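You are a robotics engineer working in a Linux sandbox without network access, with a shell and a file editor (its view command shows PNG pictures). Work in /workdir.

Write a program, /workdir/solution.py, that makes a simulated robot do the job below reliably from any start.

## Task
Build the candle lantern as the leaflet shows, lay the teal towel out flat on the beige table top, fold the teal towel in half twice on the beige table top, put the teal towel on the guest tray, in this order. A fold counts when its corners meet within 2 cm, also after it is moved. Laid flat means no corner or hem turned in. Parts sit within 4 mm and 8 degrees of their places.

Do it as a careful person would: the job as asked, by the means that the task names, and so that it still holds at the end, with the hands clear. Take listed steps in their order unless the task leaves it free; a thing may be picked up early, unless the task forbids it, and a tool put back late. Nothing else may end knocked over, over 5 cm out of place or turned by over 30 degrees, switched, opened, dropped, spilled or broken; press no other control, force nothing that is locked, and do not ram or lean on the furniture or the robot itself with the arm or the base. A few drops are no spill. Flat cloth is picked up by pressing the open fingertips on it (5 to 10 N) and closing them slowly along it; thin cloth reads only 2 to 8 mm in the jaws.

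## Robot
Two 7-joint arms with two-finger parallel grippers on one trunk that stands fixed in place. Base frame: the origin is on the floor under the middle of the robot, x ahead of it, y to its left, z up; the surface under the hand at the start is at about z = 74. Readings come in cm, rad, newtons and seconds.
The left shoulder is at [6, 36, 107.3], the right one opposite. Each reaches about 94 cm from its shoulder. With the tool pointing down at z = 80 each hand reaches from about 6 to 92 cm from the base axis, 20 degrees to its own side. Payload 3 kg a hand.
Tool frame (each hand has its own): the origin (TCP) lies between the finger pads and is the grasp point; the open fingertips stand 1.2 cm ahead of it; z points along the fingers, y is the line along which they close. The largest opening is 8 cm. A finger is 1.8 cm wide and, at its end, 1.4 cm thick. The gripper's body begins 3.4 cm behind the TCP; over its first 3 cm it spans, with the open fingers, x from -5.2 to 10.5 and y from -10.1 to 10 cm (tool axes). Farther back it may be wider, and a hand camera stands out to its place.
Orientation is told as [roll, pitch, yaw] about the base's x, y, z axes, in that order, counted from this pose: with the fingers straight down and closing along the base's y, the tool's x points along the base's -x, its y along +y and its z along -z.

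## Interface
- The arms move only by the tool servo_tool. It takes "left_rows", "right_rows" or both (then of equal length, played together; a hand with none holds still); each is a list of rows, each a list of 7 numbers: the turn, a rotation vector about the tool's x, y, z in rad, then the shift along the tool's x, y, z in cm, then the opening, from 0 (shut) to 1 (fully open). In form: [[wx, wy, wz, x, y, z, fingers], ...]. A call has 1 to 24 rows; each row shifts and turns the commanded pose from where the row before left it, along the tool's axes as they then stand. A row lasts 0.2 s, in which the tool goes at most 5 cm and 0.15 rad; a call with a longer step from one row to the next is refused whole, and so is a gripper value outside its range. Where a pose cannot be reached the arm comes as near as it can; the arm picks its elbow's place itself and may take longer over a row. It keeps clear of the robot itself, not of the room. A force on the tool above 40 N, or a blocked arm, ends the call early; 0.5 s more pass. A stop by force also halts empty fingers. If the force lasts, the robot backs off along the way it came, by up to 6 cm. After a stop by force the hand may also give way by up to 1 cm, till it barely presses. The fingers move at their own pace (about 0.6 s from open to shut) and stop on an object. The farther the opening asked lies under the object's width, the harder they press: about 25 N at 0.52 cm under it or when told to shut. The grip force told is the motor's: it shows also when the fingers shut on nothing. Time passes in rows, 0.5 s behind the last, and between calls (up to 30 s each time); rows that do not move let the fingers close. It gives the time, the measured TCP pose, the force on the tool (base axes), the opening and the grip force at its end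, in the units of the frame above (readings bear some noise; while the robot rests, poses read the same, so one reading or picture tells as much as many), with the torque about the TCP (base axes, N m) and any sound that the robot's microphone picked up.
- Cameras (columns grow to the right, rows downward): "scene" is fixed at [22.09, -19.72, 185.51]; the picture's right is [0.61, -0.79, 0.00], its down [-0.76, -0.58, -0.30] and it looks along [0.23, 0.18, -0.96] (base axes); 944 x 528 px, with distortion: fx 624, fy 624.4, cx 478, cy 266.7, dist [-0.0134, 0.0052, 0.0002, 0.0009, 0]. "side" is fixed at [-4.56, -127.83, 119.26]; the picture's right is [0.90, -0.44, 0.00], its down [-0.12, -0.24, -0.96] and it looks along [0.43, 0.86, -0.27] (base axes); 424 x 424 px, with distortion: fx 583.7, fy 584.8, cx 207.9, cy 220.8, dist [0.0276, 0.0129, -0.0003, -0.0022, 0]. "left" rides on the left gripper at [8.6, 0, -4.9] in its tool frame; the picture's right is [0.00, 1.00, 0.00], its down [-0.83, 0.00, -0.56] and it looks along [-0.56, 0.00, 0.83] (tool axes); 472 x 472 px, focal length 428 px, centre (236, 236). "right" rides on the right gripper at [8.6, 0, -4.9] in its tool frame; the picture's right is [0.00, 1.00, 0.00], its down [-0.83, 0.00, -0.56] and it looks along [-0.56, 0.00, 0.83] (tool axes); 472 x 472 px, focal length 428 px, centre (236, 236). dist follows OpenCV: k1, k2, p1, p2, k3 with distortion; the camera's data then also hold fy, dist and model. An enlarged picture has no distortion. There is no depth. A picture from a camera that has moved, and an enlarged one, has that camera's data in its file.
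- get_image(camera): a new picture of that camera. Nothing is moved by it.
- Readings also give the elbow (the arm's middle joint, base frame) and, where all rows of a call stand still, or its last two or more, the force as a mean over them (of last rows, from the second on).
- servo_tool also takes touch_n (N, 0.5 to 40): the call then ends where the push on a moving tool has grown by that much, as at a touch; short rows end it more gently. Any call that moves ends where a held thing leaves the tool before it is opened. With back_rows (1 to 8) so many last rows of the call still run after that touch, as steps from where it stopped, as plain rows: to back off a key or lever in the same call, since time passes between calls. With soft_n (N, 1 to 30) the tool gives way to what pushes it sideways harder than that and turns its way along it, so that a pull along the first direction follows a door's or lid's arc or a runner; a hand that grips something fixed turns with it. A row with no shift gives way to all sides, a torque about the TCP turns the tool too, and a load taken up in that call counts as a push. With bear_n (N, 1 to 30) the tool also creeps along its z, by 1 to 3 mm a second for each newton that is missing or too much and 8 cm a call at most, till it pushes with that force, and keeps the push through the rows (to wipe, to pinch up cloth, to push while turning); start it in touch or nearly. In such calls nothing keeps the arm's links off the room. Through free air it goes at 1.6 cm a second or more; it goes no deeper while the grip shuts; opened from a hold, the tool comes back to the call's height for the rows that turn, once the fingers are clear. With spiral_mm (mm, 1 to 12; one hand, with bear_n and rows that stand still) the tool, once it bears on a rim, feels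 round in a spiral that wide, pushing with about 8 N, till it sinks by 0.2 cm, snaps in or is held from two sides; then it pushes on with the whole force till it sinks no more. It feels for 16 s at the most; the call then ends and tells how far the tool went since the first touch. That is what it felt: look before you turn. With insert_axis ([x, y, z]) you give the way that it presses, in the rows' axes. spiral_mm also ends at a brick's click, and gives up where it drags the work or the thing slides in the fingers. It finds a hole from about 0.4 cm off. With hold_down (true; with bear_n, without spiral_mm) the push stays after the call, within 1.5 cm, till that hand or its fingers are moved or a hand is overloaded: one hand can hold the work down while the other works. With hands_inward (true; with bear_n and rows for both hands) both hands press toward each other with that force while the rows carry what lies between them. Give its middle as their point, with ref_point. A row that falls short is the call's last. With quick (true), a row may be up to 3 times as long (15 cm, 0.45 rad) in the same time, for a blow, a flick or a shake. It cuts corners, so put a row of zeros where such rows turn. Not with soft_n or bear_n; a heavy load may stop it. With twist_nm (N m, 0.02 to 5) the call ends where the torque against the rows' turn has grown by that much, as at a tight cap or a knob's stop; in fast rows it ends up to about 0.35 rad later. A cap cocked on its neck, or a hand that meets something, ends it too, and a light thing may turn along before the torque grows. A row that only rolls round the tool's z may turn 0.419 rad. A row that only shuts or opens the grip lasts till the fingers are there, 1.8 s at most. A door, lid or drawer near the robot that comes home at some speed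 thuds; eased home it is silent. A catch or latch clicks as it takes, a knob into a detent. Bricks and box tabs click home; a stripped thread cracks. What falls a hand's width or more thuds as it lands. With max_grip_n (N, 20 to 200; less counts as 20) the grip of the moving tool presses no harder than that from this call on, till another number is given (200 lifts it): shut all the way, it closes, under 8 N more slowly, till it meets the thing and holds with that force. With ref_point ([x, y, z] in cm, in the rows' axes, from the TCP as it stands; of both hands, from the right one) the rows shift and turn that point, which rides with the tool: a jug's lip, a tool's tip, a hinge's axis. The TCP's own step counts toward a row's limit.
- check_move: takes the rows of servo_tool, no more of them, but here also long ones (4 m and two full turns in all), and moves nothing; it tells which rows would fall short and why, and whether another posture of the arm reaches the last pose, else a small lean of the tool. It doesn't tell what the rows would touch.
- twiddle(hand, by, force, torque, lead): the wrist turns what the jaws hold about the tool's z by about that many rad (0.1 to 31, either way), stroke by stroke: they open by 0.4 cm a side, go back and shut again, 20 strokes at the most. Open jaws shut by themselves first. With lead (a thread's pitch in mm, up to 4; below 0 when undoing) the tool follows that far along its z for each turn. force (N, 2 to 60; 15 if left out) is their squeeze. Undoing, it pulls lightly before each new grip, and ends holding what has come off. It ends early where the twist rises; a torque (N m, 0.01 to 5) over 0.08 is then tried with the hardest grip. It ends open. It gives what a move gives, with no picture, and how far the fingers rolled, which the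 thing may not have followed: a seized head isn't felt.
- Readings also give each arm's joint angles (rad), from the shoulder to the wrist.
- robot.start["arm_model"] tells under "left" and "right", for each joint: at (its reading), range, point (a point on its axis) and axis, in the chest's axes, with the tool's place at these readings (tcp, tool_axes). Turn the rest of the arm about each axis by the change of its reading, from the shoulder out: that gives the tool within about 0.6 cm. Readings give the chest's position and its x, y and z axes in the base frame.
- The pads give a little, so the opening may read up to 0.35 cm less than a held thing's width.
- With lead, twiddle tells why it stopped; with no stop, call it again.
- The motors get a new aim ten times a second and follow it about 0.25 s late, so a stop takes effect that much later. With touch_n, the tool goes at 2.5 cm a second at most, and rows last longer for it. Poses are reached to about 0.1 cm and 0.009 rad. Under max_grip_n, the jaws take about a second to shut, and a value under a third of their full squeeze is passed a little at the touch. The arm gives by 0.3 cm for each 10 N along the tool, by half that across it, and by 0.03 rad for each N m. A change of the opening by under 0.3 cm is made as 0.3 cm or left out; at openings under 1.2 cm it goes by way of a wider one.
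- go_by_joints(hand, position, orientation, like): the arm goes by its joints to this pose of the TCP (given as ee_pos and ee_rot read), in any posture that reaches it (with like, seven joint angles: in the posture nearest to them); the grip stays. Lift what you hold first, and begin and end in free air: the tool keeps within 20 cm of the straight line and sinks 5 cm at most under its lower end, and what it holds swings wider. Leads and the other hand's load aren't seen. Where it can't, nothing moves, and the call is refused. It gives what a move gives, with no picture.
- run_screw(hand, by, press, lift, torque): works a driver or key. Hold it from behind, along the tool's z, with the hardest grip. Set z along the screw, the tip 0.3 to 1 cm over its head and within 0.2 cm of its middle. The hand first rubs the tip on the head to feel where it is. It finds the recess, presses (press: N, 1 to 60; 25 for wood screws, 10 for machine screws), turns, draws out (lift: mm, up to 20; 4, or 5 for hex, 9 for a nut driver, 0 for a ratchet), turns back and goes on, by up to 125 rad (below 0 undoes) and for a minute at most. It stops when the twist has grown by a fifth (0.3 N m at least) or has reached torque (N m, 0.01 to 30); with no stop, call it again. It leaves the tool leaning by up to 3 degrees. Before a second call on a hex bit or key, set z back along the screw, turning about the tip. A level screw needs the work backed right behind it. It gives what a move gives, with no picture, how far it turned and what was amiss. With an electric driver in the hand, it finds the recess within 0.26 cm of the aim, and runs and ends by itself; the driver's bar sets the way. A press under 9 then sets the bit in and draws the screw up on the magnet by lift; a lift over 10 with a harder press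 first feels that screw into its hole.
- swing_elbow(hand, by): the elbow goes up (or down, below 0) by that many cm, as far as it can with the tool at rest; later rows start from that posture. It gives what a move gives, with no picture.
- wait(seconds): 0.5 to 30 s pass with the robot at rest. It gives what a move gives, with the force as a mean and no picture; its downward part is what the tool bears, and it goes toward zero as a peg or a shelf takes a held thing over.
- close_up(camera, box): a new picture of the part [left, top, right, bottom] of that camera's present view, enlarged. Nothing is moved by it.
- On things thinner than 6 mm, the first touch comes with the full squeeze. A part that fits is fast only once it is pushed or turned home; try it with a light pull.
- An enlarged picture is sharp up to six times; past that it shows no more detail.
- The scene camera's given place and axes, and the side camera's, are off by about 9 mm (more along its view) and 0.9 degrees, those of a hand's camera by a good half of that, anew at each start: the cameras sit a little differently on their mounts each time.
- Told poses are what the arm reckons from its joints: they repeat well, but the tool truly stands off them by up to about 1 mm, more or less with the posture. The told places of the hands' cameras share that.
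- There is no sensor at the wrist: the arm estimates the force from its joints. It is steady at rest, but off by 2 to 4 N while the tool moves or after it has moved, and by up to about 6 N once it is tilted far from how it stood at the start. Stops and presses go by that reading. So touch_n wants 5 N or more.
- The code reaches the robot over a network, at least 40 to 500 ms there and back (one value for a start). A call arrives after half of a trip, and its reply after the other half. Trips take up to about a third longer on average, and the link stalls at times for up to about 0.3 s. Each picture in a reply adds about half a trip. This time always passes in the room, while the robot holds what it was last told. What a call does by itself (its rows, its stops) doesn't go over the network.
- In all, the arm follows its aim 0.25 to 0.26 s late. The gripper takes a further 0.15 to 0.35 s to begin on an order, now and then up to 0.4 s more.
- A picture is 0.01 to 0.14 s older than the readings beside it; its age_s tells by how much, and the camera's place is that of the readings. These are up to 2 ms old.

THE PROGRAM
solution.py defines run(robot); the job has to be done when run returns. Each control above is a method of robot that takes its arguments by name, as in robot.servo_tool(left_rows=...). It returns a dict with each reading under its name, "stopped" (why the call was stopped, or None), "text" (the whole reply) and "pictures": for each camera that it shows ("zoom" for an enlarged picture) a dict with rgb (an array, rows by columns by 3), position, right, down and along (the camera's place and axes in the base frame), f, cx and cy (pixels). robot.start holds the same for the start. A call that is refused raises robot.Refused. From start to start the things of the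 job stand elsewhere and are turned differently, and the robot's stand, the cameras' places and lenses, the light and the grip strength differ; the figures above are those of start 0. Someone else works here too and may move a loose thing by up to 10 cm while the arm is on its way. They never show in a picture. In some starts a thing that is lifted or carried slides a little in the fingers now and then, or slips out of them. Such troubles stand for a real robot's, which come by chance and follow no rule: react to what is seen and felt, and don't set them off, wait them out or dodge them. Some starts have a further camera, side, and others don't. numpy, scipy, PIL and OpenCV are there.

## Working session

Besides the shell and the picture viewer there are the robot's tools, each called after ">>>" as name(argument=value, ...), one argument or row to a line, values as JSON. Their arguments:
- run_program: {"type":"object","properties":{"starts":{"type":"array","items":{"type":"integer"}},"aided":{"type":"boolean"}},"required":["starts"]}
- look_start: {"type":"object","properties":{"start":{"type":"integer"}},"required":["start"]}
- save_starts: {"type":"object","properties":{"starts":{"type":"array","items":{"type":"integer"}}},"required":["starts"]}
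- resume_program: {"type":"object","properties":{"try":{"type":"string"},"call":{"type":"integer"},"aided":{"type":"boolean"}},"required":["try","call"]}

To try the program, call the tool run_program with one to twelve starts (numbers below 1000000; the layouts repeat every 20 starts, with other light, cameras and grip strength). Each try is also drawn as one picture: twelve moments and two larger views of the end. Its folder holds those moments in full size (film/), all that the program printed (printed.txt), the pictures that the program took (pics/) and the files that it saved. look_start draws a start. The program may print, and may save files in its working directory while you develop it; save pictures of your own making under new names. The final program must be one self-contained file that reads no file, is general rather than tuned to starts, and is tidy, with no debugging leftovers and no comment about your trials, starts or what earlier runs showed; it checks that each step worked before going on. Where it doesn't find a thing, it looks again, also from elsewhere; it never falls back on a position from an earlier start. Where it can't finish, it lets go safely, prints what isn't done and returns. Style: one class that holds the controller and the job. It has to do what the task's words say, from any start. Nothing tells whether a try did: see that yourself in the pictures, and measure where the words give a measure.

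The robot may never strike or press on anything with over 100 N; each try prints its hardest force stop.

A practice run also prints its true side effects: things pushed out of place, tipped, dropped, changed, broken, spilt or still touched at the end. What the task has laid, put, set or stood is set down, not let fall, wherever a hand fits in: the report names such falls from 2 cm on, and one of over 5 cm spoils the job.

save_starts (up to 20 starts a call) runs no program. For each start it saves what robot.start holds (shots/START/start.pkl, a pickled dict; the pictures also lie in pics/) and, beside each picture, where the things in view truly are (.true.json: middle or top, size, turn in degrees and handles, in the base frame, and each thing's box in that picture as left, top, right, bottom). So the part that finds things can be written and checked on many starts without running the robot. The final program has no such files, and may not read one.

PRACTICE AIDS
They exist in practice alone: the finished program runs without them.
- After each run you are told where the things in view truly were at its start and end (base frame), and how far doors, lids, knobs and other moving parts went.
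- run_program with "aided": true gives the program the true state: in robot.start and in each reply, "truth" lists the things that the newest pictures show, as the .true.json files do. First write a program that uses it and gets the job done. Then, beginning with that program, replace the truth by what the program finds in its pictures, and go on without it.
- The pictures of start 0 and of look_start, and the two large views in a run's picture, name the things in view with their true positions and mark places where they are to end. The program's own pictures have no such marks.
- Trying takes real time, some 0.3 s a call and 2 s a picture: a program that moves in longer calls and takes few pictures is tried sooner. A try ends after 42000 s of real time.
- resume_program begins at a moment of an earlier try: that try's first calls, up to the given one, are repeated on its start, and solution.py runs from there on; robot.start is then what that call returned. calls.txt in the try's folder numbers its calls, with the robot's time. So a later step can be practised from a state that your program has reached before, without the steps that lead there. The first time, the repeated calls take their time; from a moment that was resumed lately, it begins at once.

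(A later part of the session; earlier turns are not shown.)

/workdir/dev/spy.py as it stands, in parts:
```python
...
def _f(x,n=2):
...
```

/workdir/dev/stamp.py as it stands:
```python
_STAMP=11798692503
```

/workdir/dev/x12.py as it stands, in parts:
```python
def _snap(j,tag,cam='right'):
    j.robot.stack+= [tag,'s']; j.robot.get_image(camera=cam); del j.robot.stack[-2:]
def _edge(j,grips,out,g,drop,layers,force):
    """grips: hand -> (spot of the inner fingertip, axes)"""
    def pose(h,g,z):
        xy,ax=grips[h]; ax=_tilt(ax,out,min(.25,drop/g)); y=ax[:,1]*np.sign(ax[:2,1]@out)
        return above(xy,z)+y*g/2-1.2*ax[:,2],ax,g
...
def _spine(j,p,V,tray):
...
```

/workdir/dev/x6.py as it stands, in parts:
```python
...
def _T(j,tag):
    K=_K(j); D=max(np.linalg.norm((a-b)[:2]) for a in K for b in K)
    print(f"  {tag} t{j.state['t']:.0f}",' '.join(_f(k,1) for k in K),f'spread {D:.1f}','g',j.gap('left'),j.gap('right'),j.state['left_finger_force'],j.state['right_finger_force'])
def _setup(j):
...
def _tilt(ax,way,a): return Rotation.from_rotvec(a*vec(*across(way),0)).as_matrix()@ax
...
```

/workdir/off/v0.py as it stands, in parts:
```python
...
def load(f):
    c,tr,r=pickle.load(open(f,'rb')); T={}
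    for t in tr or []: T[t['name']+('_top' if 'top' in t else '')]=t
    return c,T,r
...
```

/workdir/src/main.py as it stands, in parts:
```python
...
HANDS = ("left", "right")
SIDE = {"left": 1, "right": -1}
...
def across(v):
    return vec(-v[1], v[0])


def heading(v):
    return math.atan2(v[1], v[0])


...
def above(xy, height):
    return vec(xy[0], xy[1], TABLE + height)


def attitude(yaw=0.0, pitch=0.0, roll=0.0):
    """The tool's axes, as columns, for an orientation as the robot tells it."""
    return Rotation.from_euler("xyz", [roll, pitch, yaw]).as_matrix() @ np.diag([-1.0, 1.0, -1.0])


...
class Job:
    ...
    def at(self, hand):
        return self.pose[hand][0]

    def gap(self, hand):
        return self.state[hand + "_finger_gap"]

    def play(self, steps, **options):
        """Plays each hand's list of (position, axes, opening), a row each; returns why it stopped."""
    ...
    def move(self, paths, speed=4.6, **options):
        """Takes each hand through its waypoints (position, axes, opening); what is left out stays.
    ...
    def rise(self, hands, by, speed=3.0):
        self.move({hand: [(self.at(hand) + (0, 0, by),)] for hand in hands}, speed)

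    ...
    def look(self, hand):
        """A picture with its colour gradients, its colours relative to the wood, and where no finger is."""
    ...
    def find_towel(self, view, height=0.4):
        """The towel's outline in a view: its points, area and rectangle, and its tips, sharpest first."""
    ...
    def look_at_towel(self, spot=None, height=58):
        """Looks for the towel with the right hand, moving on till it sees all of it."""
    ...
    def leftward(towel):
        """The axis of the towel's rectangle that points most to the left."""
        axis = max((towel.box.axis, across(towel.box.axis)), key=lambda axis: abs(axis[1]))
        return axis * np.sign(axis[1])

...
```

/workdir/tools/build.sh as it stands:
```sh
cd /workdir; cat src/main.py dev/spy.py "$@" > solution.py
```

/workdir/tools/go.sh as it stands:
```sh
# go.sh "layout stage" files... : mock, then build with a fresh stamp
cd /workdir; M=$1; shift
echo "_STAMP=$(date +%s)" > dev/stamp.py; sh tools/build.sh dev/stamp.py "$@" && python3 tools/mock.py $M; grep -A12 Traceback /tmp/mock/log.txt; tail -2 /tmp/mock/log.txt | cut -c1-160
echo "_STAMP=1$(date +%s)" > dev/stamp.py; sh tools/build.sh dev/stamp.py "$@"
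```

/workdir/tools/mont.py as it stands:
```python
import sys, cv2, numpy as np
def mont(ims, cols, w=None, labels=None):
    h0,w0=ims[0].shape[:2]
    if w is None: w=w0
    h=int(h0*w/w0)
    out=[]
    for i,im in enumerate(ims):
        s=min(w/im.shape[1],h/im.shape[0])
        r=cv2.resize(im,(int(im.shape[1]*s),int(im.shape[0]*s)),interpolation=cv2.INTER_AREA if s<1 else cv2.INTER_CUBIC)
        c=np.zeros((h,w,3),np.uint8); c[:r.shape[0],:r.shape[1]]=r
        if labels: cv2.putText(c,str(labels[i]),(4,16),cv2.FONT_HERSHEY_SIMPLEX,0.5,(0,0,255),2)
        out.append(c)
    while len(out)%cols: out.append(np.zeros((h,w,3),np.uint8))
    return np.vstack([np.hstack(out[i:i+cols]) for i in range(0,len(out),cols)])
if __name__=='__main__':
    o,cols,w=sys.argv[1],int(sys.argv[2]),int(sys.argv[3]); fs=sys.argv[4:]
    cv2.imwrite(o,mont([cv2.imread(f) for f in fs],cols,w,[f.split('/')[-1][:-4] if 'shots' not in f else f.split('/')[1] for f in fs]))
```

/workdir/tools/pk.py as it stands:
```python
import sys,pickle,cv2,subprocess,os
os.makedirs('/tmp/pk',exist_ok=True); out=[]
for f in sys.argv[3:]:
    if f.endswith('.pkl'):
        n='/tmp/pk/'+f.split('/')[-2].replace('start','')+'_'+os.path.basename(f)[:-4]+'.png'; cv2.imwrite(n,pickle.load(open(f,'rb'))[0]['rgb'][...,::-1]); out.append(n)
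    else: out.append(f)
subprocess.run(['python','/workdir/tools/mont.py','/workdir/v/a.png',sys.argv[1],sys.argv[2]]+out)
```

```bash
cd /workdir; cat dev/x10.py; echo; cut -c1-220 runs/029_start18/log.txt; echo; cut -c1-220 runs/033_start18/log.txt; echo; ls runs/033_start18; python3 - <<'E'
import pickle,glob
f=sorted(glob.glob('runs/033_start18/p*.pkl'))[-1]
p,t,s=pickle.load(open(f,'rb'))
for x in t:
    if 'towel' in x['name'] or 'tray' in x['name']: print(x)
E
```

```text
def _fold1(j,towel,V):
    outward,grips,ends=-across(j.leftward(towel)),{},{}; x,reach=56,TOWEL.width/2-3.2
    for hand,pitch in(('left',.25),('right',-.1)):
        grips[hand]=j.midline(towel,outward,SIDE[hand]*reach)+V.shift*across(outward),attitude(heading(outward)+V.psi,pitch)
        ends[hand]=vec(x+SIDE[hand]*reach,-5),attitude(V.psi,pitch)
    j.travel({h:(above(xy,18)+(0,6*SIDE[h],0),ax,6) for h,(xy,ax) in grips.items()})
    _pinch(j,grips,6,10,1,3.2); j.drape(ends,vec(0,-1),22.2,26,3.0); j.release(HANDS); _T(j,'half')
    return j.look_at_towel(vec(x,6),48)
def _classic(j,half,V):
    grips,ends={},{}; axis=j.leftward(half); out=-across(axis); A,O=((half.points-half.box.middle)@np.c_[axis,out]).T
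    for h,along in(('left',half.box.width/2-V.a),('right',V.b-half.box.width/2)):
        ax=attitude(heading(axis)-math.pi/2-SIDE[h]*math.pi/2,-.25); base=half.box.middle+along*axis-1.2*ax[:2,2]
        o=O[np.abs(A-along)<1]; lo,hi=np.percentile(o,[1,99]); print(h,'edges',_f(base+lo*out),_f(base+hi*out))
        grips[h]=(base+(hi-V.c)*out,ax); ends[h]=base+(lo+V.land[h])*out
    j.travel({h:(above(xy,14),ax,V.gap) for h,(xy,ax) in grips.items()})
    _pinch(j,grips,V.gap,V.force,2,3.8); print('   TCP',_f(j.at('left'),1),'elb',j.state['left_elbow'],j.state['right_elbow'])
    P=lambda pts:{h:[(above(ends[h]+s*(grips[h][0]-ends[h]),z),) for s,z in pts] for h in HANDS}
    j.move(P(((.83,7.5),(.58,11.5),(.33,12),(.12,9.5))),3); _T(j,'top'); _snap(j,'top','left');  _snap(j,'top')
    j.move(P(((.03,6),(0,4))),3); print('   TCP',_f(j.at('left'),1),'elb',j.state['left_elbow'],j.state['right_elbow'])
    j.play({h:[(j.at(h)+(0,0,.02*i),j.pose[h][1],g) for i,g in enumerate((1.5,2.5,3.5,5,5))] for h in HANDS})
    for h in HANDS: j.held[h]=None
    j.rise(HANDS,10,2); _T(j,'gone')
    return j.look_at_towel((ends['left']+ends['right'])/2+3*out,42)
def _snap(j,tag,cam='right'):
    j.robot.stack+= [tag,'s']; j.robot.get_image(camera=cam); del j.robot.stack[-2:]
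def _job(j):
    _setup(j); t=j.look_at_towel()
    V=Record(psi=-0.22,shift=0.3,a=2.5,b=3.0,c=2.7,gap=5.6,force=10,land={'left':7.6,'right':6.9},k=7,along=0,kforce=11,lay=[(5,10.5),(0,7),(-.5,5.2)])
    _keel(j,_classic(j,_fold1(j,t,V),V),V)

251s #4 look_at_towel  -> towel(area 1343 45.2x30.3 at [53.1 0.1] ax [-0.01 1.00] tips [39 -22]103 [38 23]108 [68 -21]108 [68 23]112) v1 T [67.6 22.5 0.3] [38.3 22.3 0.3] [38.6 -22.3 0.6] [68.1 -22.0 0.5] open 1.0
  closed t264 [68.0 19.7 0.3] [38.3 20.0 0.3] [39.0 -19.7 0.5] [68.6 -19.5 0.5] spread 49.8 g 0.43 0.46 26.3 25.9
273s #12 drape 22.2 3.0 -> None [71.1 15.2 0.9] [41.6 15.3 0.6] [41.9 14.2 0.3] [71.6 14.3 0.3] open 0.48 | L[67.6 -5.0 77.1] g0.43 f[-1 2 2] R[44.4 -4.9 76.9] g0.43 f[-2 0 1]
  half t277 [71.1 15.2 0.9] [41.6 15.3 0.6] [41.9 14.2 0.3] [71.6 14.3 0.3] spread 30.0 g 4.01 4.03 0.1 0.0
283s #17 look_at_towel  -> towel(area 693 30.6x23.3 at [56.3 4.1] ax [-1.00 0.01] tips [72 -7]101 [41 16]108 [42 -7]108 [72 15]121) v2 T [71.1 15.2 0.9] [41.6 15.3 0.6] [41.9 14.2 0.3] [71.6 14.3 0.3] open 0.5
left edges [41.35 13.69] [71.35 13.46]
right edges [41.55 -4.75] [70.95 -4.96]
  closed t296 [69.3 14.9 1.8] [43.5 15.3 0.6] [43.9 14.3 0.3] [69.3 14.3 0.3] spread 25.8 g 1.18 1.2 26.4 26.0
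   TCP [68.6 13.4 78.1] elb [33.4, 31.2, 124.41] [34.0, -28.4, 122.29]
  top t300 [51.9 15.1 9.2] [44.4 15.5 0.7] [44.3 14.5 0.3] [51.8 14.5 7.7] spread 7.6 g 0.86 1.15 25.6 26.4
   TCP [48.8 13.6 78.0] elb [26.4, 31.8, 132.49] [27.21, -28.61, 131.0]
  gone t311 [41.1 15.2 0.4] [44.4 15.3 0.8] [44.2 14.3 0.3] [44.1 15.0 2.9] spread 3.3 g 5.02 5.04 0.1 0.0
320s #32 look_at_towel  -> towel(area 389 23.2x18.1 at [49.1 3.8] ax [0.03 1.00] tips [41 16]104 [41 -6]115 [59 15]115 [56 -7]134) v5 T [41.0 15.2 0.4] [44.4 15.3 0.8] [44.2 14.3 0.3] [44.1 15.0 2.9] open 0.29
  closed t332 [41.4 14.4 0.4] [44.8 14.9 0.8] [44.7 13.9 0.3] [44.2 14.1 2.8] spread 3.4 g 7.99 1.87 0.1 24.0
  hang t340 [63.5 -37.3 2.4] [63.1 -39.3 3.2] [60.7 -39.4 2.7] [63.5 -38.2 5.8] spread 3.5 g 7.99 1.34 0.0 26.4
  low t342 [64.1 -38.1 2.5] [63.7 -40.3 0.9] [60.9 -40.6 0.9] [64.5 -40.7 2.9] spread 4.1 g 7.99 1.34 0.2 26.4
  placed t350 [67.3 -38.5 1.2] [66.4 -40.7 0.9] [63.3 -40.2 0.9] [66.9 -41.2 3.0] spread 4.3 g 7.99 7.99 0.1 0.2
352s #46 look_at_towel  -> towel(area 382 23.2x18.8 at [56.7 -47.4] ax [1.00 0.08] tips [47 -39]112 [68 -38]115 [46 -54]122 [68 -54]132 [46 -42]151) v7 T [67.3 -38.5 1.2] [66.4 -40.7 0.9] [63.3 -40.2 0.9] [66.9 -41.2 3.0
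END 351.7 real 676

  half t284 [69.8 16.3 0.8] [40.2 16.2 0.7] [40.2 15.3 0.3] [69.8 15.6 0.3] spread 29.6 g 7.99 7.99 0.0 0.0
left edges [40.15 14.25] [69.95 14.25]
right edges [40.35 -3.65] [70.12 -3.65]
   inner tip z {lef:1.13 rig:1.07}
  closed t296 [67.3 16.1 1.9] [40.8 16.2 0.7] [40.7 15.3 0.3] [66.4 15.2 0.3] spread 26.6 g 0.96 0.91 23.6 25.7
   TCP ['[66.7 14.4 76.0]', '[67.1 -3.9 76.0]']
  mid t298 [49.5 16.2 6.8] [40.5 16.2 0.7] [40.4 15.3 0.3] [49.2 15.3 5.1] spread 9.1 g 0.91 0.86 22.3 25.3
  low t300 [45.6 16.1 4.2] [40.4 16.3 1.0] [40.4 15.4 0.3] [45.2 15.2 2.5] spread 5.2 g 0.91 0.86 22.0 25.1
   TCP [45.0 14.5 78.0]
  open t302 [47.4 15.8 4.7] [40.4 16.3 0.7] [40.4 15.3 0.3] [47.6 15.6 3.2] spread 7.2 g 5.5 5.47 0.0 0.0
  gone t304 [39.4 15.6 1.9] [40.4 16.3 0.8] [40.4 15.3 0.3] [42.2 15.4 3.2] spread 2.8 g 5.5 5.47 0.0 0.1
313s #15 look_at_towel  -> towel(area 359 23.8x16.5 at [47.4 4.7] ax [-0.02 1.00] tips [39 16]113 [56 17]116 [55 -6]118 [41 -5]125 [43 -7]140) v4 T [39.4 15.6 1.9] [40.4 16.3 0.8] [40.4 15.3 0.3] [42.2 15.4 3.2] open 0.2
   inner [46.86 -0.36]
   inner tip z {rig:1.59}
   !! #19 stopped in row 12 (right hand): the force on the tool passed its limit at 40 N (the readings are from after th
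  closed t324 [39.1 14.4 1.7] [40.1 15.2 0.8] [40.1 14.3 0.3] [41.9 14.3 3.2] spread 2.8 g 7.99 1.08 0.0 25.0
   TCP ['[47.0 -2.4 76.5]']
  hang t330 [44.8 12.6 1.2] [44.4 8.5 0.4] [45.5 4.8 0.3] [47.8 12.7 1.4] spread 8.2 g 7.99 0.98 0.2 21.6
  low t332 [43.6 10.1 1.1] [44.4 7.6 0.3] [45.6 3.9 0.3] [47.0 11.2 1.4] spread 7.4 g 7.99 0.98 0.1 21.6
  placed t338 [43.8 11.1 1.1] [44.5 8.5 0.3] [45.6 4.9 0.3] [47.3 12.0 1.4] spread 7.3 g 7.99 7.99 0.0 0.1
340s #30 look_at_towel  -> towel(area 347 22.9x17.2 at [52.2 1.0] ax [-0.03 1.00] tips [44 12]108 [60 -9]110 [48 13]138 [46 -9]140 [58 13]147 [61 9]153) v7 T [43.8 11.1 1.1] [44.5 8.5 0.3] [45.6 4.9 0.3] [47.3 12.0 1.4] 
END 340.4 real 430

calls.txt
film
film.png
log.txt
p001_x_r.pkl
p002_low_l.pkl
p003_open_l.pkl
p004_look_at_towel_r.pkl
p005_closed_r.pkl
p006_hang_r.pkl
p007_look_at_towel_r.pkl
pics
printed.txt
solution.py
{'name': 'teal towel', 'centre': [52.4, 1.4, 75.5], 'corners': [[43.8, 11.1, 75.1], [46.4, -8.5, 77.5], [59.2, -8.5, 77.4], [57.8, 11.7, 75.9]], 'top_z': 79.0, 'own_corners': [[43.8, 11.1, 75.1], [44.5, 8.5, 74.3], [45.6, 4.9, 74.3], [47.3, 12.0, 75.4]], 'lies_open': 0.25}
{'name': 'guest tray', 'top': [56.9, -48.5, 74.6], 'size': [20.6, 26.5], 'yaw': -90.0}
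```

```bash
cd /workdir; sed -n '/^def _low/,$p' runs/033_start18/solution.py | head -24; tail -4 runs/033_start18/solution.py; cut -c1-200 runs/032_start18/log.txt | head -8; sed -n '/^def _low/,$p' runs/032_start18/solution.py | head -10; tail -3 runs/032_start18/solution.py; cat tools/mock.py; python3 tools/pk.py 4 360 runs/033_start18/p00[1-7]*.pkl
```

```text
def _low(j,half,V):
    grips,hem={},{}; axis=j.leftward(half); out=-across(axis); A,O=((half.points-half.box.middle)@np.c_[axis,out]).T
    for h,along in(('left',half.box.width/2-V.a),('right',V.b-half.box.width/2)):
        ax=attitude(heading(axis)-math.pi/2-SIDE[h]*math.pi/2,-.25); base=half.box.middle+along*axis
        o=O[np.abs(A-along)<1]; lo,hi=np.percentile(o,[1,99]); print(h,'edges',_f(base+lo*out),_f(base+hi*out))
        grips[h]=(base+(hi-V.m2)*out,ax); hem[h]=base+lo*out-1.2*ax[:2,2]
    _edge(j,grips,out,V.m2+.8,.6,2,V.force)
    P=lambda pts:{h:[(above(hem[h]+s*out,z),_tilt(grips[h][1],-out,r)) for s,z,r in pts] for h in HANDS}
    j.move(P(V.up),2.5); _T(j,'mid')
    if min(j.gap(h) for h in HANDS)<.72: raise RuntimeError('one layer')
    j.move(P(V.down),2); _T(j,'low'); print('   TCP',_f(j.at('left'),1)); _snap(j,'low','left')
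    g0=1.2; j.play({h:[(j.at(h)+(*(out*(g-g0)/2),0),j.pose[h][1],g) for g in np.linspace(1.6,V.wide,7)] for h in HANDS}); _T(j,'open'); _snap(j,'open','left')
    for h in HANDS: j.held[h]=None
    j.move({h:[(j.at(h)+(*(-s*out),z),) for s,z in((3,.5),(6,3),(6,10))] for h in HANDS},2); _T(j,'gone')
    return j.look_at_towel((hem['left']+hem['right'])/2+8*out,42)
def _spine(j,p,V,tray):
    axis=j.leftward(p); out=-across(axis); A,O=((p.points-p.box.middle)@np.c_[axis,out]).T
    o=np.percentile(O[A<-6],99)-V.k; end=np.percentile(A[np.abs(O-o)<1.5],.5)
    inner=p.box.middle+o*out+(end+V.m)*axis; flat=attitude(heading(axis)-math.pi/2); print('   inner',_f(inner))
    _edge(j,{'right':(inner,flat)},-axis,V.m+.8,1.2,4,V.kforce); _snap(j,'closed'); xy=j.at('right')[:2]
    if tray: way=-j.tray.axis; mid=j.tray.middle+TRAY.bay*j.tray.axis
    else: way=vec(0,-1); mid=vec(52,2)
    L=23.1-V.m; H=L+1.4+.6*tray; ax=attitude(heading(-way)-math.pi/2); at=lambda a,h:above(mid-a*way,h); e=V.m-1-11.5
    j.move({'right':[(above(xy,6),),(above(xy+3*axis,10),flat),(above(xy+8*axis,H+1.5),),(at(2,H+2.5)+(0,12*tray,0),ax),(at(5,H+2),),(at(8,H+.8),)]},2.5)
def _job(j):
    _setup(j); half=j.find_towel(j.look('right')); _T(j,'half')
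    V=Record(a=2.5,b=3.0,m2=4.6,force=10,up=[(24.5,4,-.1),(22,5.8,0),(17,6.5,0),(9,7,0)],down=[(5.5,6,0),(4.8,4.0,0)],wide=5.5,k=8,m=6.0,kforce=10)
    _spine(j,_low(j,half,V),V,0)
  half t284 [69.8 16.3 0.8] [40.2 16.2 0.7] [40.2 15.3 0.3] [69.8 15.6 0.3] spread 29.6 g 7.99 7.99 0.0 0.0
left edges [40.15 14.55] [69.95 14.55]
right edges [40.35 -3.95] [70.12 -3.95]
  closed t300 [68.4 16.1 0.9] [42.4 16.3 0.7] [42.3 15.4 0.3] [71.2 15.1 0.3] spread 28.9 g 0.79 0.58 6.3 18.1
  mid t303 [51.3 16.3 5.8] [42.5 16.4 0.7] [42.4 15.5 0.3] [66.8 5.2 0.3] spread 26.8 g 0.67 0.55 3.4 17.0
   hem moved 8.42
  low t305 [55.7 16.2 3.1] [42.5 16.4 0.7] [42.4 15.5 0.3] [67.7 5.9 0.3] spread 27.3 g 0.67 0.55 3.2 16.0
   TCP [55.4 14.5 78.1]
def _low(j,half,V):
    grips,hem={},{}; axis=j.leftward(half); out=-across(axis); A,O=((half.points-half.box.middle)@np.c_[axis,out]).T
    for h,along in(('left',half.box.width/2-V.a),('right',V.b-half.box.width/2)):
        ax=attitude(heading(axis)-math.pi/2-SIDE[h]*math.pi/2,-.25); base=half.box.middle+along*axis-1.2*ax[:2,2]
        o=O[np.abs(A-along)<1]; lo,hi=np.percentile(o,[1,99]); print(h,'edges',_f(base+lo*out),_f(base+hi*out))
        grips[h]=(base+(hi-V.c)*out,ax); hem[h]=base+(lo+V.drag)*out
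    j.travel({h:(above(xy,14),ax,V.gap) for h,(xy,ax) in grips.items()})
    _pinch(j,grips,V.gap,V.force,2,3.8)
    P=lambda pts:{h:[(above(hem[h]+s*out,z),) for s,z in pts] for h in HANDS}
    j.move(P(V.up),3); _T(j,'mid')
    _setup(j); half=j.find_towel(j.look('right')); _T(j,'half')
    V=Record(a=2.5,b=3.0,c=2.0,gap=5.0,force=10,drag=2.0,up=[(22,5.5),(17,6.5),(9,7)],down=[(5.5,6),(4.8,4.0)],wide=5.5,k=8,m=6.0,g=7.0,roll=1.25,kforce=10)
    _spine(j,_low(j,half,V),V,0)
# crude kinematic stand-in with a painter's renderer, to catch crashes before a real run
import pickle,json,glob,sys,runpy,os,numpy as np,cv2,math
from scipy.spatial.transform import Rotation as Rot
R0=np.diag([-1.,1.,-1.]); A=lambda *a:np.array(a,float)
class Refused(Exception): pass
PP={'brass candle cup':(2.9,2.2,(150,100,20)),'votive candle':(1.85,5.2,(215,205,180)),'amber glass chimney':(2.6,8.4,(170,90,30))}
class M:
    Refused=Refused
    def __init__(s,i):
        s.start=pickle.load(open(f'/workdir/shots/{i}/start.pkl','rb')); s.r={k:v for k,v in s.start.items() if k!='pictures'}
        T={t['name']+('_top' if 'top' in t else ''):t for f in glob.glob(f'/workdir/shots/{i}/pics/*.true.json') for t in json.load(open(f))['things']}
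        s.cx,s.cy=T['beige table top_top']['top'][:2]; s.leaf=T['leaflet']; s.p={n:A(*T[n]['centre'][:2],74) for n in PP}; s.h={}; s.cloth=set()
        c=A(*T['teal towel']['centre'][:2]); s.tw=c+A((-9,-9),(-3,0),(-11,10),(0,6),(9,10),(8,-10)); s.stage=int(sys.argv[2]) if len(sys.argv)>2 else 0
        s.fail=set(map(int,sys.argv[3:])); s.ng=0
    def pose(s,h): return np.array(s.r[h+'_ee_pos']),Rot.from_euler('xyz',s.r[h+'_ee_rot']).as_matrix()@R0
    def servo_tool(s,**k):
        rel=None; s.r['stopped']=None
        for h in('left','right'):
            p,R=s.pose(h); rows=k.get(h+'_rows') or []; assert len(rows)<=24; json.dumps(k)
            for w in rows:
                q=3 if k.get("quick") else 1; assert np.linalg.norm(w[:3])<=0.15*q and np.linalg.norm(w[3:6])<=5*q and 0<=w[6]<=1,w
                p=p+R@w[3:6]; R=R@Rot.from_rotvec(w[:3]).as_matrix(); g=w[6]*8
                if h in s.h:
                    n,o=s.h[h]; fl=74+(0 if p[1]>s.cy-22 else {2.9:.6,1.85:1,2.6:.95}[PP[n][0]]); p[2]=max(p[2],fl-o[2]); s.p[n]=p+o
                    if g>2*PP[n][0]: del s.h[h]
                    else: g=2*PP[n][0]
                elif h in s.cloth:
                    if g>2: s.cloth.discard(h); rel=p
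                    else: g=1.6
                elif g==0 and s.r[h+'_finger_gap']>0:
                    s.ng+=1; n=min(PP,key=lambda n:np.linalg.norm(s.p[n][:2]-p[:2]))
                    if s.ng in s.fail: pass
                    elif np.linalg.norm(s.p[n][:2]-p[:2])<1 and 'bear_n' not in k: s.h[h]=(n,s.p[n]-p); g=2*PP[n][0]
                    elif p[2]<79: s.cloth.add(h); g=1.6
                s.r[h+'_finger_gap']=round(g,2)
            s.r[h+'_ee_pos']=[round(float(x),2) for x in p]; s.r[h+'_ee_rot']=list(Rot.from_matrix(R@R0).as_euler('xyz'))
        if rel is not None and not s.cloth:
            s.stage+=1; x=rel[0]; y=(s.r['left_ee_pos'][1]+s.r['right_ee_pos'][1])/2; B=lambda x,y,a,b:A((x,y),(x+a,y),(x+a,y+b),(x,y+b))
            s.tw=[0,A((x,y-26.7),(x+24.6,y-10.4),(x+17.7,y),(x+24.6,y+10.4),(x,y+26.7)),B(x-2,y-22.3,29.5,44.6),B(x,y-22.3,15,44.6),B(x-7.5,rel[1],15,22.5),B(x-7,rel[1]-7.5,22.5,15)][min(s.stage,5)]
        s.r['t']+=0.5+0.2*len(k.get('left_rows') or k.get('right_rows')); return dict(s.r)
    def wait(s,seconds): return dict(s.r)
    def go_by_joints(s,hand,position,orientation,like=None):
        s.r[hand+"_ee_pos"]=list(position); s.r[hand+"_ee_rot"]=list(orientation); return dict(s.r)
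    def get_image(s,camera):
        c=dict(s.start['pictures'][camera])
        if camera not in('left','right'): return {'pictures':{camera:c}}
        p,R=s.pose(camera); c.update(position=p+R@[8.6,0,-4.9],right=R@[0,1,0],down=R@[-.828,0,-.561],along=R@[-.561,0,.828]); im=np.full((472,472,3),(110,100,85),np.uint8)
        def poly(P,col):
            d=(np.array(P,float)-c['position'])@np.array([c['right'],c['down'],c['along']]).T; o=[]
            for a,b in zip(d,np.roll(d,-1,0)):
                if a[2]>1: o.append(a)
                if (a[2]>1)!=(b[2]>1): o.append(a+(b-a)*(1-a[2])/(b[2]-a[2]))
            if len(o)>2: o=np.array(o); cv2.fillPoly(im,[np.int32(16*(236+427.6*o[:,:2]/o[:,2:]))],col,cv2.LINE_AA,4)
        box=lambda x,y,a,b,z:[(x-a,y-b,z),(x+a,y-b,z),(x+a,y+b,z),(x-a,y+b,z)]; an=np.linspace(0,6.283,48); disc=lambda q,r:q+np.c_[r*np.cos(an),r*np.sin(an),0*an]
        poly(box(s.cx,s.cy,35,65,74),(195,160,112)); a=math.radians(s.leaf['yaw']+90); n=A(math.cos(a),math.sin(a),0); t=A(-n[1],n[0],0); F=A(*s.leaf['centre'][:2],74)-9.65*n; U=14*n+A(0,0,26.5)
        poly([F-21*t,F+21*t,F+21*t+U,F-21*t+U],(200,195,180)); poly(box(s.cx-13,s.cy-34.5,17.5,11,76.2),(95,64,47)); poly(disc(A(s.cx+.5,s.cy-34.5,75.55),2.975),(60,40,30))
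        poly(np.c_[s.tw,np.full(len(s.tw),74.4)],(100,130,115))
        for n,(r,H,col) in PP.items():
            for z in np.linspace(0,H,25): poly(disc(s.p[n]+[0,0,z],r),tuple(int(v*.7) for v in col))
            poly(disc(s.p[n]+[0,0,H],r),col)
            if r>2: poly(disc(s.p[n]+[0,0,H],r-.24),tuple(int(v*.6) for v in col))
        c['rgb']=im; return {'pictures':{camera:c},'stopped':None,'text':''}
os.makedirs('/tmp/mock',exist_ok=True); os.chdir('/tmp/mock'); os.system('rm -f p*.pkl')
runpy.run_path(os.environ.get('SOL','/workdir/solution.py'))['run'](M(int(sys.argv[1])))
```

View /workdir/v/a.png

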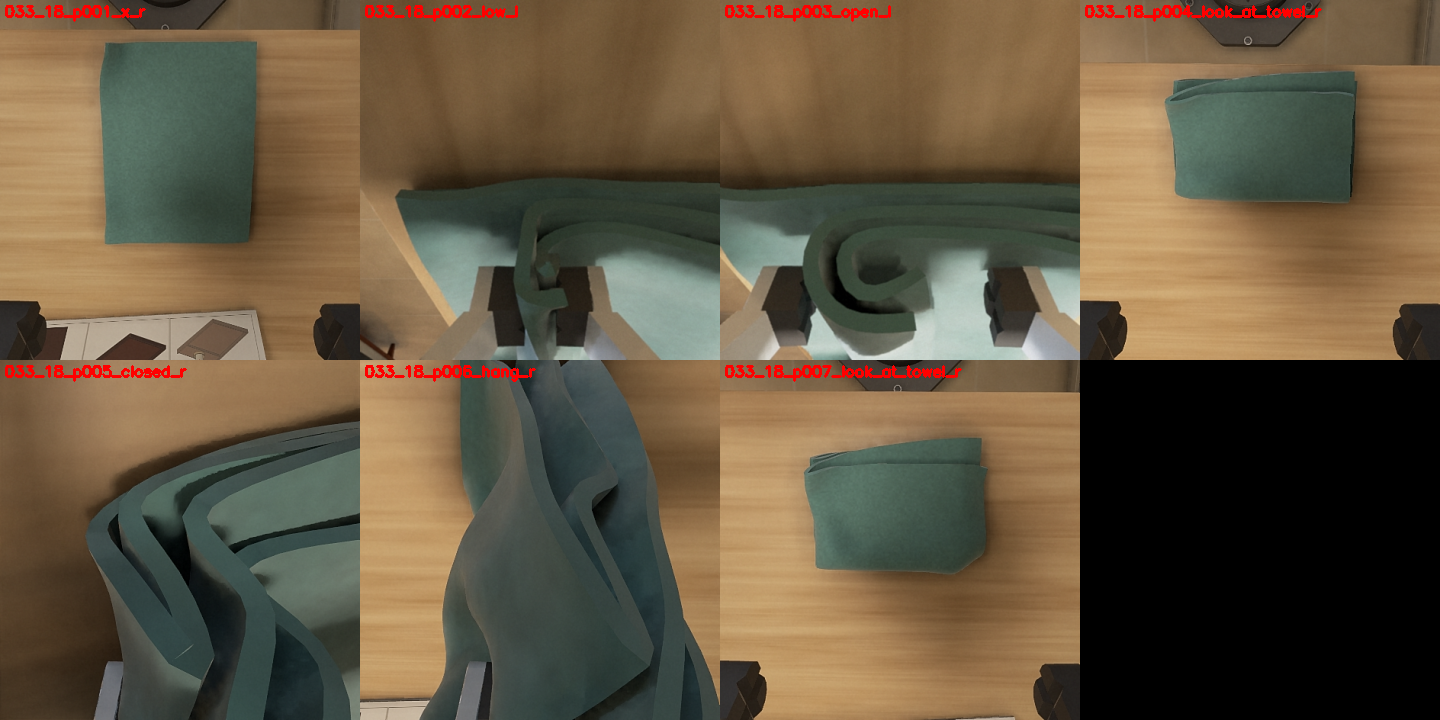

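```bash
cd /workdir
cat > dev/x13.py <<'E'
def _tug(j,half,V):
    axis=j.leftward(half); out=-across(axis); A,O=((half.points-half.box.middle)@np.c_[axis,out]).T
    along=half.box.width/2-2.5; ax=attitude(heading(axis)-math.pi,-.25); base=half.box.middle+along*axis
    lo=np.percentile(O[np.abs(A-along)<1],1)
    _edge(j,{'left':(base+(lo+V.mt)*out,ax)},-out,V.mt+.8,V.tdrop,2,V.tforce); _snap(j,'tug','left')
    p=j.at('left').copy()
    j.move({'left':[(p+(0,0,1.2),),(p+(*(-V.tug*out),1.2),),(p+(*(-V.tug*out),.5),)]},.6); _T(j,'tugged')
    j.play({'left':[(j.at('left')+(*(-out*(g-.7)/2),0),j.pose['left'][1],g) for g in np.linspace(1.4,V.mt+1.5,7)]}); j.held['left']=None
    j.rise(['left'],8); _T(j,'let go')
    return j.look_at_towel(half.box.middle,50)
def _low(j,half,V):
    grips,hem={},{}; axis=j.leftward(half); out=-across(axis); A,O=((half.points-half.box.middle)@np.c_[axis,out]).T
    for h,along in(('left',half.box.width/2-V.a),('right',V.b-half.box.width/2)):
        ax=attitude(heading(axis)-math.pi/2-SIDE[h]*math.pi/2,-.25); base=half.box.middle+along*axis
        o=O[np.abs(A-along)<1]; lo,hi=np.percentile(o,[1,99]); print(h,'edges',_f(base+lo*out),_f(base+hi*out))
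        grips[h]=(base+(hi-V.m2)*out,ax); hem[h]=base+(hi-29.8)*out-1.2*ax[:2,2]
    _edge(j,grips,out,V.m2+.8,.6,2,V.force)
    P=lambda pts:{h:[(above(hem[h]+s*out,z),_tilt(grips[h][1],-out,r)) for s,z,r in pts] for h in HANDS}
    j.move(P(V.up),2.5); _T(j,'mid')
    if min(j.gap(h) for h in HANDS)<.55: raise RuntimeError('one layer')
    j.move(P(V.down),2); _T(j,'low'); print('   TCP',_f(j.at('left'),1)); _snap(j,'low','left')
    g0=1.2; j.play({h:[(j.at(h)+(*(out*(g-g0)/2),0),j.pose[h][1],g) for g in np.linspace(1.6,V.wide,7)] for h in HANDS}); _T(j,'open')
    for h in HANDS: j.held[h]=None
    j.move({h:[(j.at(h)+(*(-s*out),z),) for s,z in((3,.5),(6,3),(6,10))] for h in HANDS},2); _T(j,'gone')
    return j.look_at_towel((hem['left']+hem['right'])/2+8*out,42)
def _job(j):
    _setup(j); half=j.find_towel(j.look('right')); _T(j,'half')
    V=Record(mt=4.0,tdrop=.2,tforce=8,tug=1.3,a=2.5,b=3.0,m2=4.6,force=10,up=[(24.5,4,-.1),(22,5.8,0),(17,6.5,0),(9,7,0)],down=[(5.5,6,0),(4.4,4.0,0)],wide=5.5,k=8,m=6.0,kforce=10,H=21.5)
    _spine(j,_low(j,_tug(j,half,V),V),V,0)
E
sh tools/go.sh "18 3" dev/x6.py dev/x12.py dev/x13.py; cut -c1-150 /tmp/mock/log.txt | head -30
```

```text
68s #40 look_at_towel  -> towel(area 343 22.6x15.2 at [56.0 -5.2] ax [-1.00 0.00] tips [45 -12]108 [45 3]108 [67 3]108 [67 -12]128) v9 T 
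END 68.2 real 0
  half t0 [0.0 0.0 -74.0] [0.0 0.0 -74.0] [0.0 0.0 -74.0] [0.0 0.0 -74.0] spread 0.0 g 7.99 7.99 0.1 0.0
   inner tip z {lef:0.40}
  closed t10 [0.0 0.0 -74.0] [0.0 0.0 -74.0] [0.0 0.0 -74.0] [0.0 0.0 -74.0] spread 0.0 g 1.6 7.99 0.1 0.0
   TCP ['[68.1 -10.4 75.4]']
  tugged t12 [0.0 0.0 -74.0] [0.0 0.0 -74.0] [0.0 0.0 -74.0] [0.0 0.0 -74.0] spread 0.0 g 1.6 7.99 0.1 0.0
  let go t15 [0.0 0.0 -74.0] [0.0 0.0 -74.0] [0.0 0.0 -74.0] [0.0 0.0 -74.0] spread 0.0 g 5.5 7.99 0.1 0.0
22s #14 look_at_towel  -> towel(area 343 22.6x15.2 at [65.8 0.4] ax [0.00 1.00] tips [59 -10]108 [59 12]108 [74 -10]108 [74 12]108) v4 T 
left edges [58.35 5.55] [73.35 5.55]
right edges [58.35 -4.15] [73.35 -4.15]
   inner tip z {lef:0.40 rig:0.40}
  closed t32 [0.0 0.0 -74.0] [0.0 0.0 -74.0] [0.0 0.0 -74.0] [0.0 0.0 -74.0] spread 0.0 g 1.6 1.6 0.1 0.0
   TCP ['[69.7 5.8 75.4]', '[69.7 -4.5 75.4]']
  mid t34 [0.0 0.0 -74.0] [0.0 0.0 -74.0] [0.0 0.0 -74.0] [0.0 0.0 -74.0] spread 0.0 g 1.6 1.6 0.1 0.0
  low t35 [0.0 0.0 -74.0] [0.0 0.0 -74.0] [0.0 0.0 -74.0] [0.0 0.0 -74.0] spread 0.0 g 1.6 1.6 0.1 0.0
   TCP [48.0 5.8 78.0]
  open t37 [0.0 0.0 -74.0] [0.0 0.0 -74.0] [0.0 0.0 -74.0] [0.0 0.0 -74.0] spread 0.0 g 5.5 5.5 0.1 0.0
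  gone t39 [0.0 0.0 -74.0] [0.0 0.0 -74.0] [0.0 0.0 -74.0] [0.0 0.0 -74.0] spread 0.0 g 5.5 5.5 0.1 0.0
46s #26 look_at_towel  -> towel(area 337 22.4x15.2 at [52.4 -5.0] ax [1.00 -0.00] tips [42 -12]108 [42 3]108 [64 3]108 [64 -12]114) v6 T 
   inner [55.35 -6.35]
   inner tip z {rig:1.10}
  closed t55 [0.0 0.0 -74.0] [0.0 0.0 -74.0] [0.0 0.0 -74.0] [0.0 0.0 -74.0] spread 0.0 g 8.0 1.6 0.1 0.0
   TCP ['[55.4 -7.7 76.0]']
  hang t59 [0.0 0.0 -74.0] [0.0 0.0 -74.0] [0.0 0.0 -74.0] [0.0 0.0 -74.0] spread 0.0 g 8.0 1.6 0.1 0.0
  low t61 [0.0 0.0 -74.0] [0.0 0.0 -74.0] [0.0 0.0 -74.0] [0.0 0.0 -74.0] spread 0.0 g 8.0 1.6 0.1 0.0
  placed t66 [0.0 0.0 -74.0] [0.0 0.0 -74.0] [0.0 0.0 -74.0] [0.0 0.0 -74.0] spread 0.0 g 8.0 8.0 0.1 0.0
68s #40 look_at_towel  -> towel(area 343 22.6x15.2 at [56.0 -5.2] ax [-1.00 0.00] tips [45 -12]108 [45 3]108 [67 3]108 [67 -12]128) v9 T 
END 68.2 real 0
```

>>> resume_program(
  try="runs/020_start18",
  call=154,
  aided=true,
)

```text
start 18: the program ran to its end; ended at 364 s after 40 calls; force stops 0; side effects: none; picture: runs/035_start18/film.png
truly, at the start (base frame, cm): brass candle cup middle [45.7, 14.0, 75.1], turned 26.0 degrees; votive candle middle [77.5, 14.0, 76.7], turned 110.0 degrees; amber glass chimney middle [68.1, 30.9, 78.2], turned -30.0 degrees; teal towel middle [64.9, -14.2, 76.1], its own corners [[61.0, -8.5, 74.3], [74.8, -5.3, 75.4], [67.1, -28.9, 74.3], [53.9, -10.4, 75.0]], 28% lying open; beige table top top [73.4, -14.0, 74.0], turned -90.0 degrees; guest tray top [56.9, -48.5, 74.6], turned -90.0 degrees; guest tray middle [60.4, -48.5, 75.1], turned -90.0 degrees; leaflet middle [93.0, -2.0, 87.3], turned -86.0 degrees
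truly, at the end (base frame, cm): brass candle cup middle [74.0, -48.4, 75.7], turned 26.0 degrees; votive candle middle [74.0, -48.3, 77.7], turned 110.0 degrees; amber glass chimney middle [74.0, -48.3, 79.2], turned -30.0 degrees; teal towel middle [52.3, -1.4, 75.7], its own corners [[43.2, 5.6, 75.2], [45.3, 5.9, 74.8], [44.6, 6.0, 74.3], [46.2, 8.0, 76.8]], 23% lying open; beige table top top [73.4, -14.0, 74.0], turned -90.0 degrees; guest tray top [56.9, -48.5, 74.6], turned -90.0 degrees
```

```bash
cd /workdir; d=$(ls -d runs/*|tail -1); cut -c1-200 $d/log.txt; python3 tools/pk.py 4 360 $d/p00[2-9]*.pkl
```

```text
  half t284 [69.8 16.3 0.8] [40.2 16.2 0.7] [40.2 15.3 0.3] [69.8 15.6 0.3] spread 29.6 g 7.99 7.99 0.0 0.0
   inner tip z {lef:0.84}
  closed t295 [69.6 16.4 0.8] [42.8 16.1 1.5] [43.3 15.3 0.2] [69.6 15.7 0.3] spread 26.8 g 1.46 7.99 23.4 0.1
   TCP ['[43.4 14.5 75.8]']
  tugged t298 [68.5 17.1 0.8] [41.5 16.1 1.8] [41.9 15.4 0.3] [68.5 16.4 0.3] spread 27.0 g 1.44 7.99 22.1 0.2
  let go t301 [68.1 17.5 0.8] [38.9 16.0 0.8] [38.8 15.2 0.3] [68.1 16.8 0.3] spread 29.4 g 5.52 7.99 0.1 0.0
308s #13 look_at_towel  -> towel(area 686 30.8x23.3 at [54.1 5.5] ax [1.00 0.04] tips [70 -4]105 [40 -4]113 [39 16]117 [68 18]119) v3 T [68.1 17.5 0.8] [38.9 16.0 0.8] [38.8 15.2 0.3] [68.1 16.8 0.3] 
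left edges [38.75 13.99] [68.32 15.30]
right edges [39.75 -3.77] [69.37 -2.46]
   inner tip z {lef:1.00 rig:1.09}
  closed t319 [65.3 17.1 1.6] [39.2 16.2 0.8] [39.1 15.3 0.3] [64.7 16.3 0.2] spread 26.3 g 0.96 0.89 26.1 26.4
   TCP ['[64.7 15.3 75.8]', '[66.1 -2.9 75.9]']
  mid t321 [48.1 16.4 6.7] [39.1 16.2 0.8] [39.0 15.4 0.3] [47.7 15.6 5.2] spread 9.2 g 0.89 0.84 24.7 25.1
  low t323 [43.5 16.2 3.9] [38.8 16.3 0.7] [38.6 15.4 0.3] [43.1 15.4 2.4] spread 5.0 g 0.89 0.84 25.0 25.2
   TCP [42.9 14.4 78.0]
  open t325 [44.8 14.8 6.0] [38.8 16.3 0.8] [38.7 15.4 0.3] [45.2 14.6 4.4] spread 6.6 g 5.47 5.5 0.0 0.1
  gone t327 [37.1 15.7 1.5] [38.7 16.3 0.7] [38.6 15.4 0.3] [40.2 15.2 3.6] spread 3.1 g 5.47 5.5 0.0 0.1
337s #26 look_at_towel  -> towel(area 369 23.6x16.8 at [45.7 5.1] ax [-0.06 1.00] tips [37 16]105 [53 17]128 [53 -5]132 [40 -6]137) v5 T [37.1 15.7 1.5] [38.7 16.3 0.7] [38.6 15.4 0.3] [40.2 15.2 3.6]
   inner [45.68 -0.07]
   inner tip z {rig:1.59}
  closed t347 [37.1 15.4 1.4] [38.6 15.9 0.7] [38.5 15.0 0.3] [40.1 14.8 3.6] spread 3.1 g 7.97 1.08 0.0 26.4
   TCP ['[45.8 -1.1 76.4]']
  hang t353 [43.3 14.0 3.8] [45.4 11.0 2.6] [44.8 10.1 1.8] [46.7 15.2 4.3] spread 5.4 g 7.97 0.98 0.0 23.7
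  low t356 [43.0 5.1 1.2] [45.1 5.5 0.8] [44.4 5.6 0.3] [45.8 7.6 2.7] spread 3.8 g 7.97 0.98 0.0 23.8
  placed t362 [43.2 5.6 1.2] [45.3 5.9 0.8] [44.6 6.0 0.3] [46.2 8.0 2.8] spread 3.8 g 7.97 7.99 0.1 0.0
364s #40 look_at_towel  -> towel(area 319 22.4x17.1 at [52.2 -1.8] ax [-0.10 0.99] tips [43 6]103 [59 10]116 [45 -10]118 [58 -12]128 [46 9]131) v8 T [43.2 5.6 1.2] [45.3 5.9 0.8] [44.6 6.0 0.3] [46.2 
END 364.0 real 596
```

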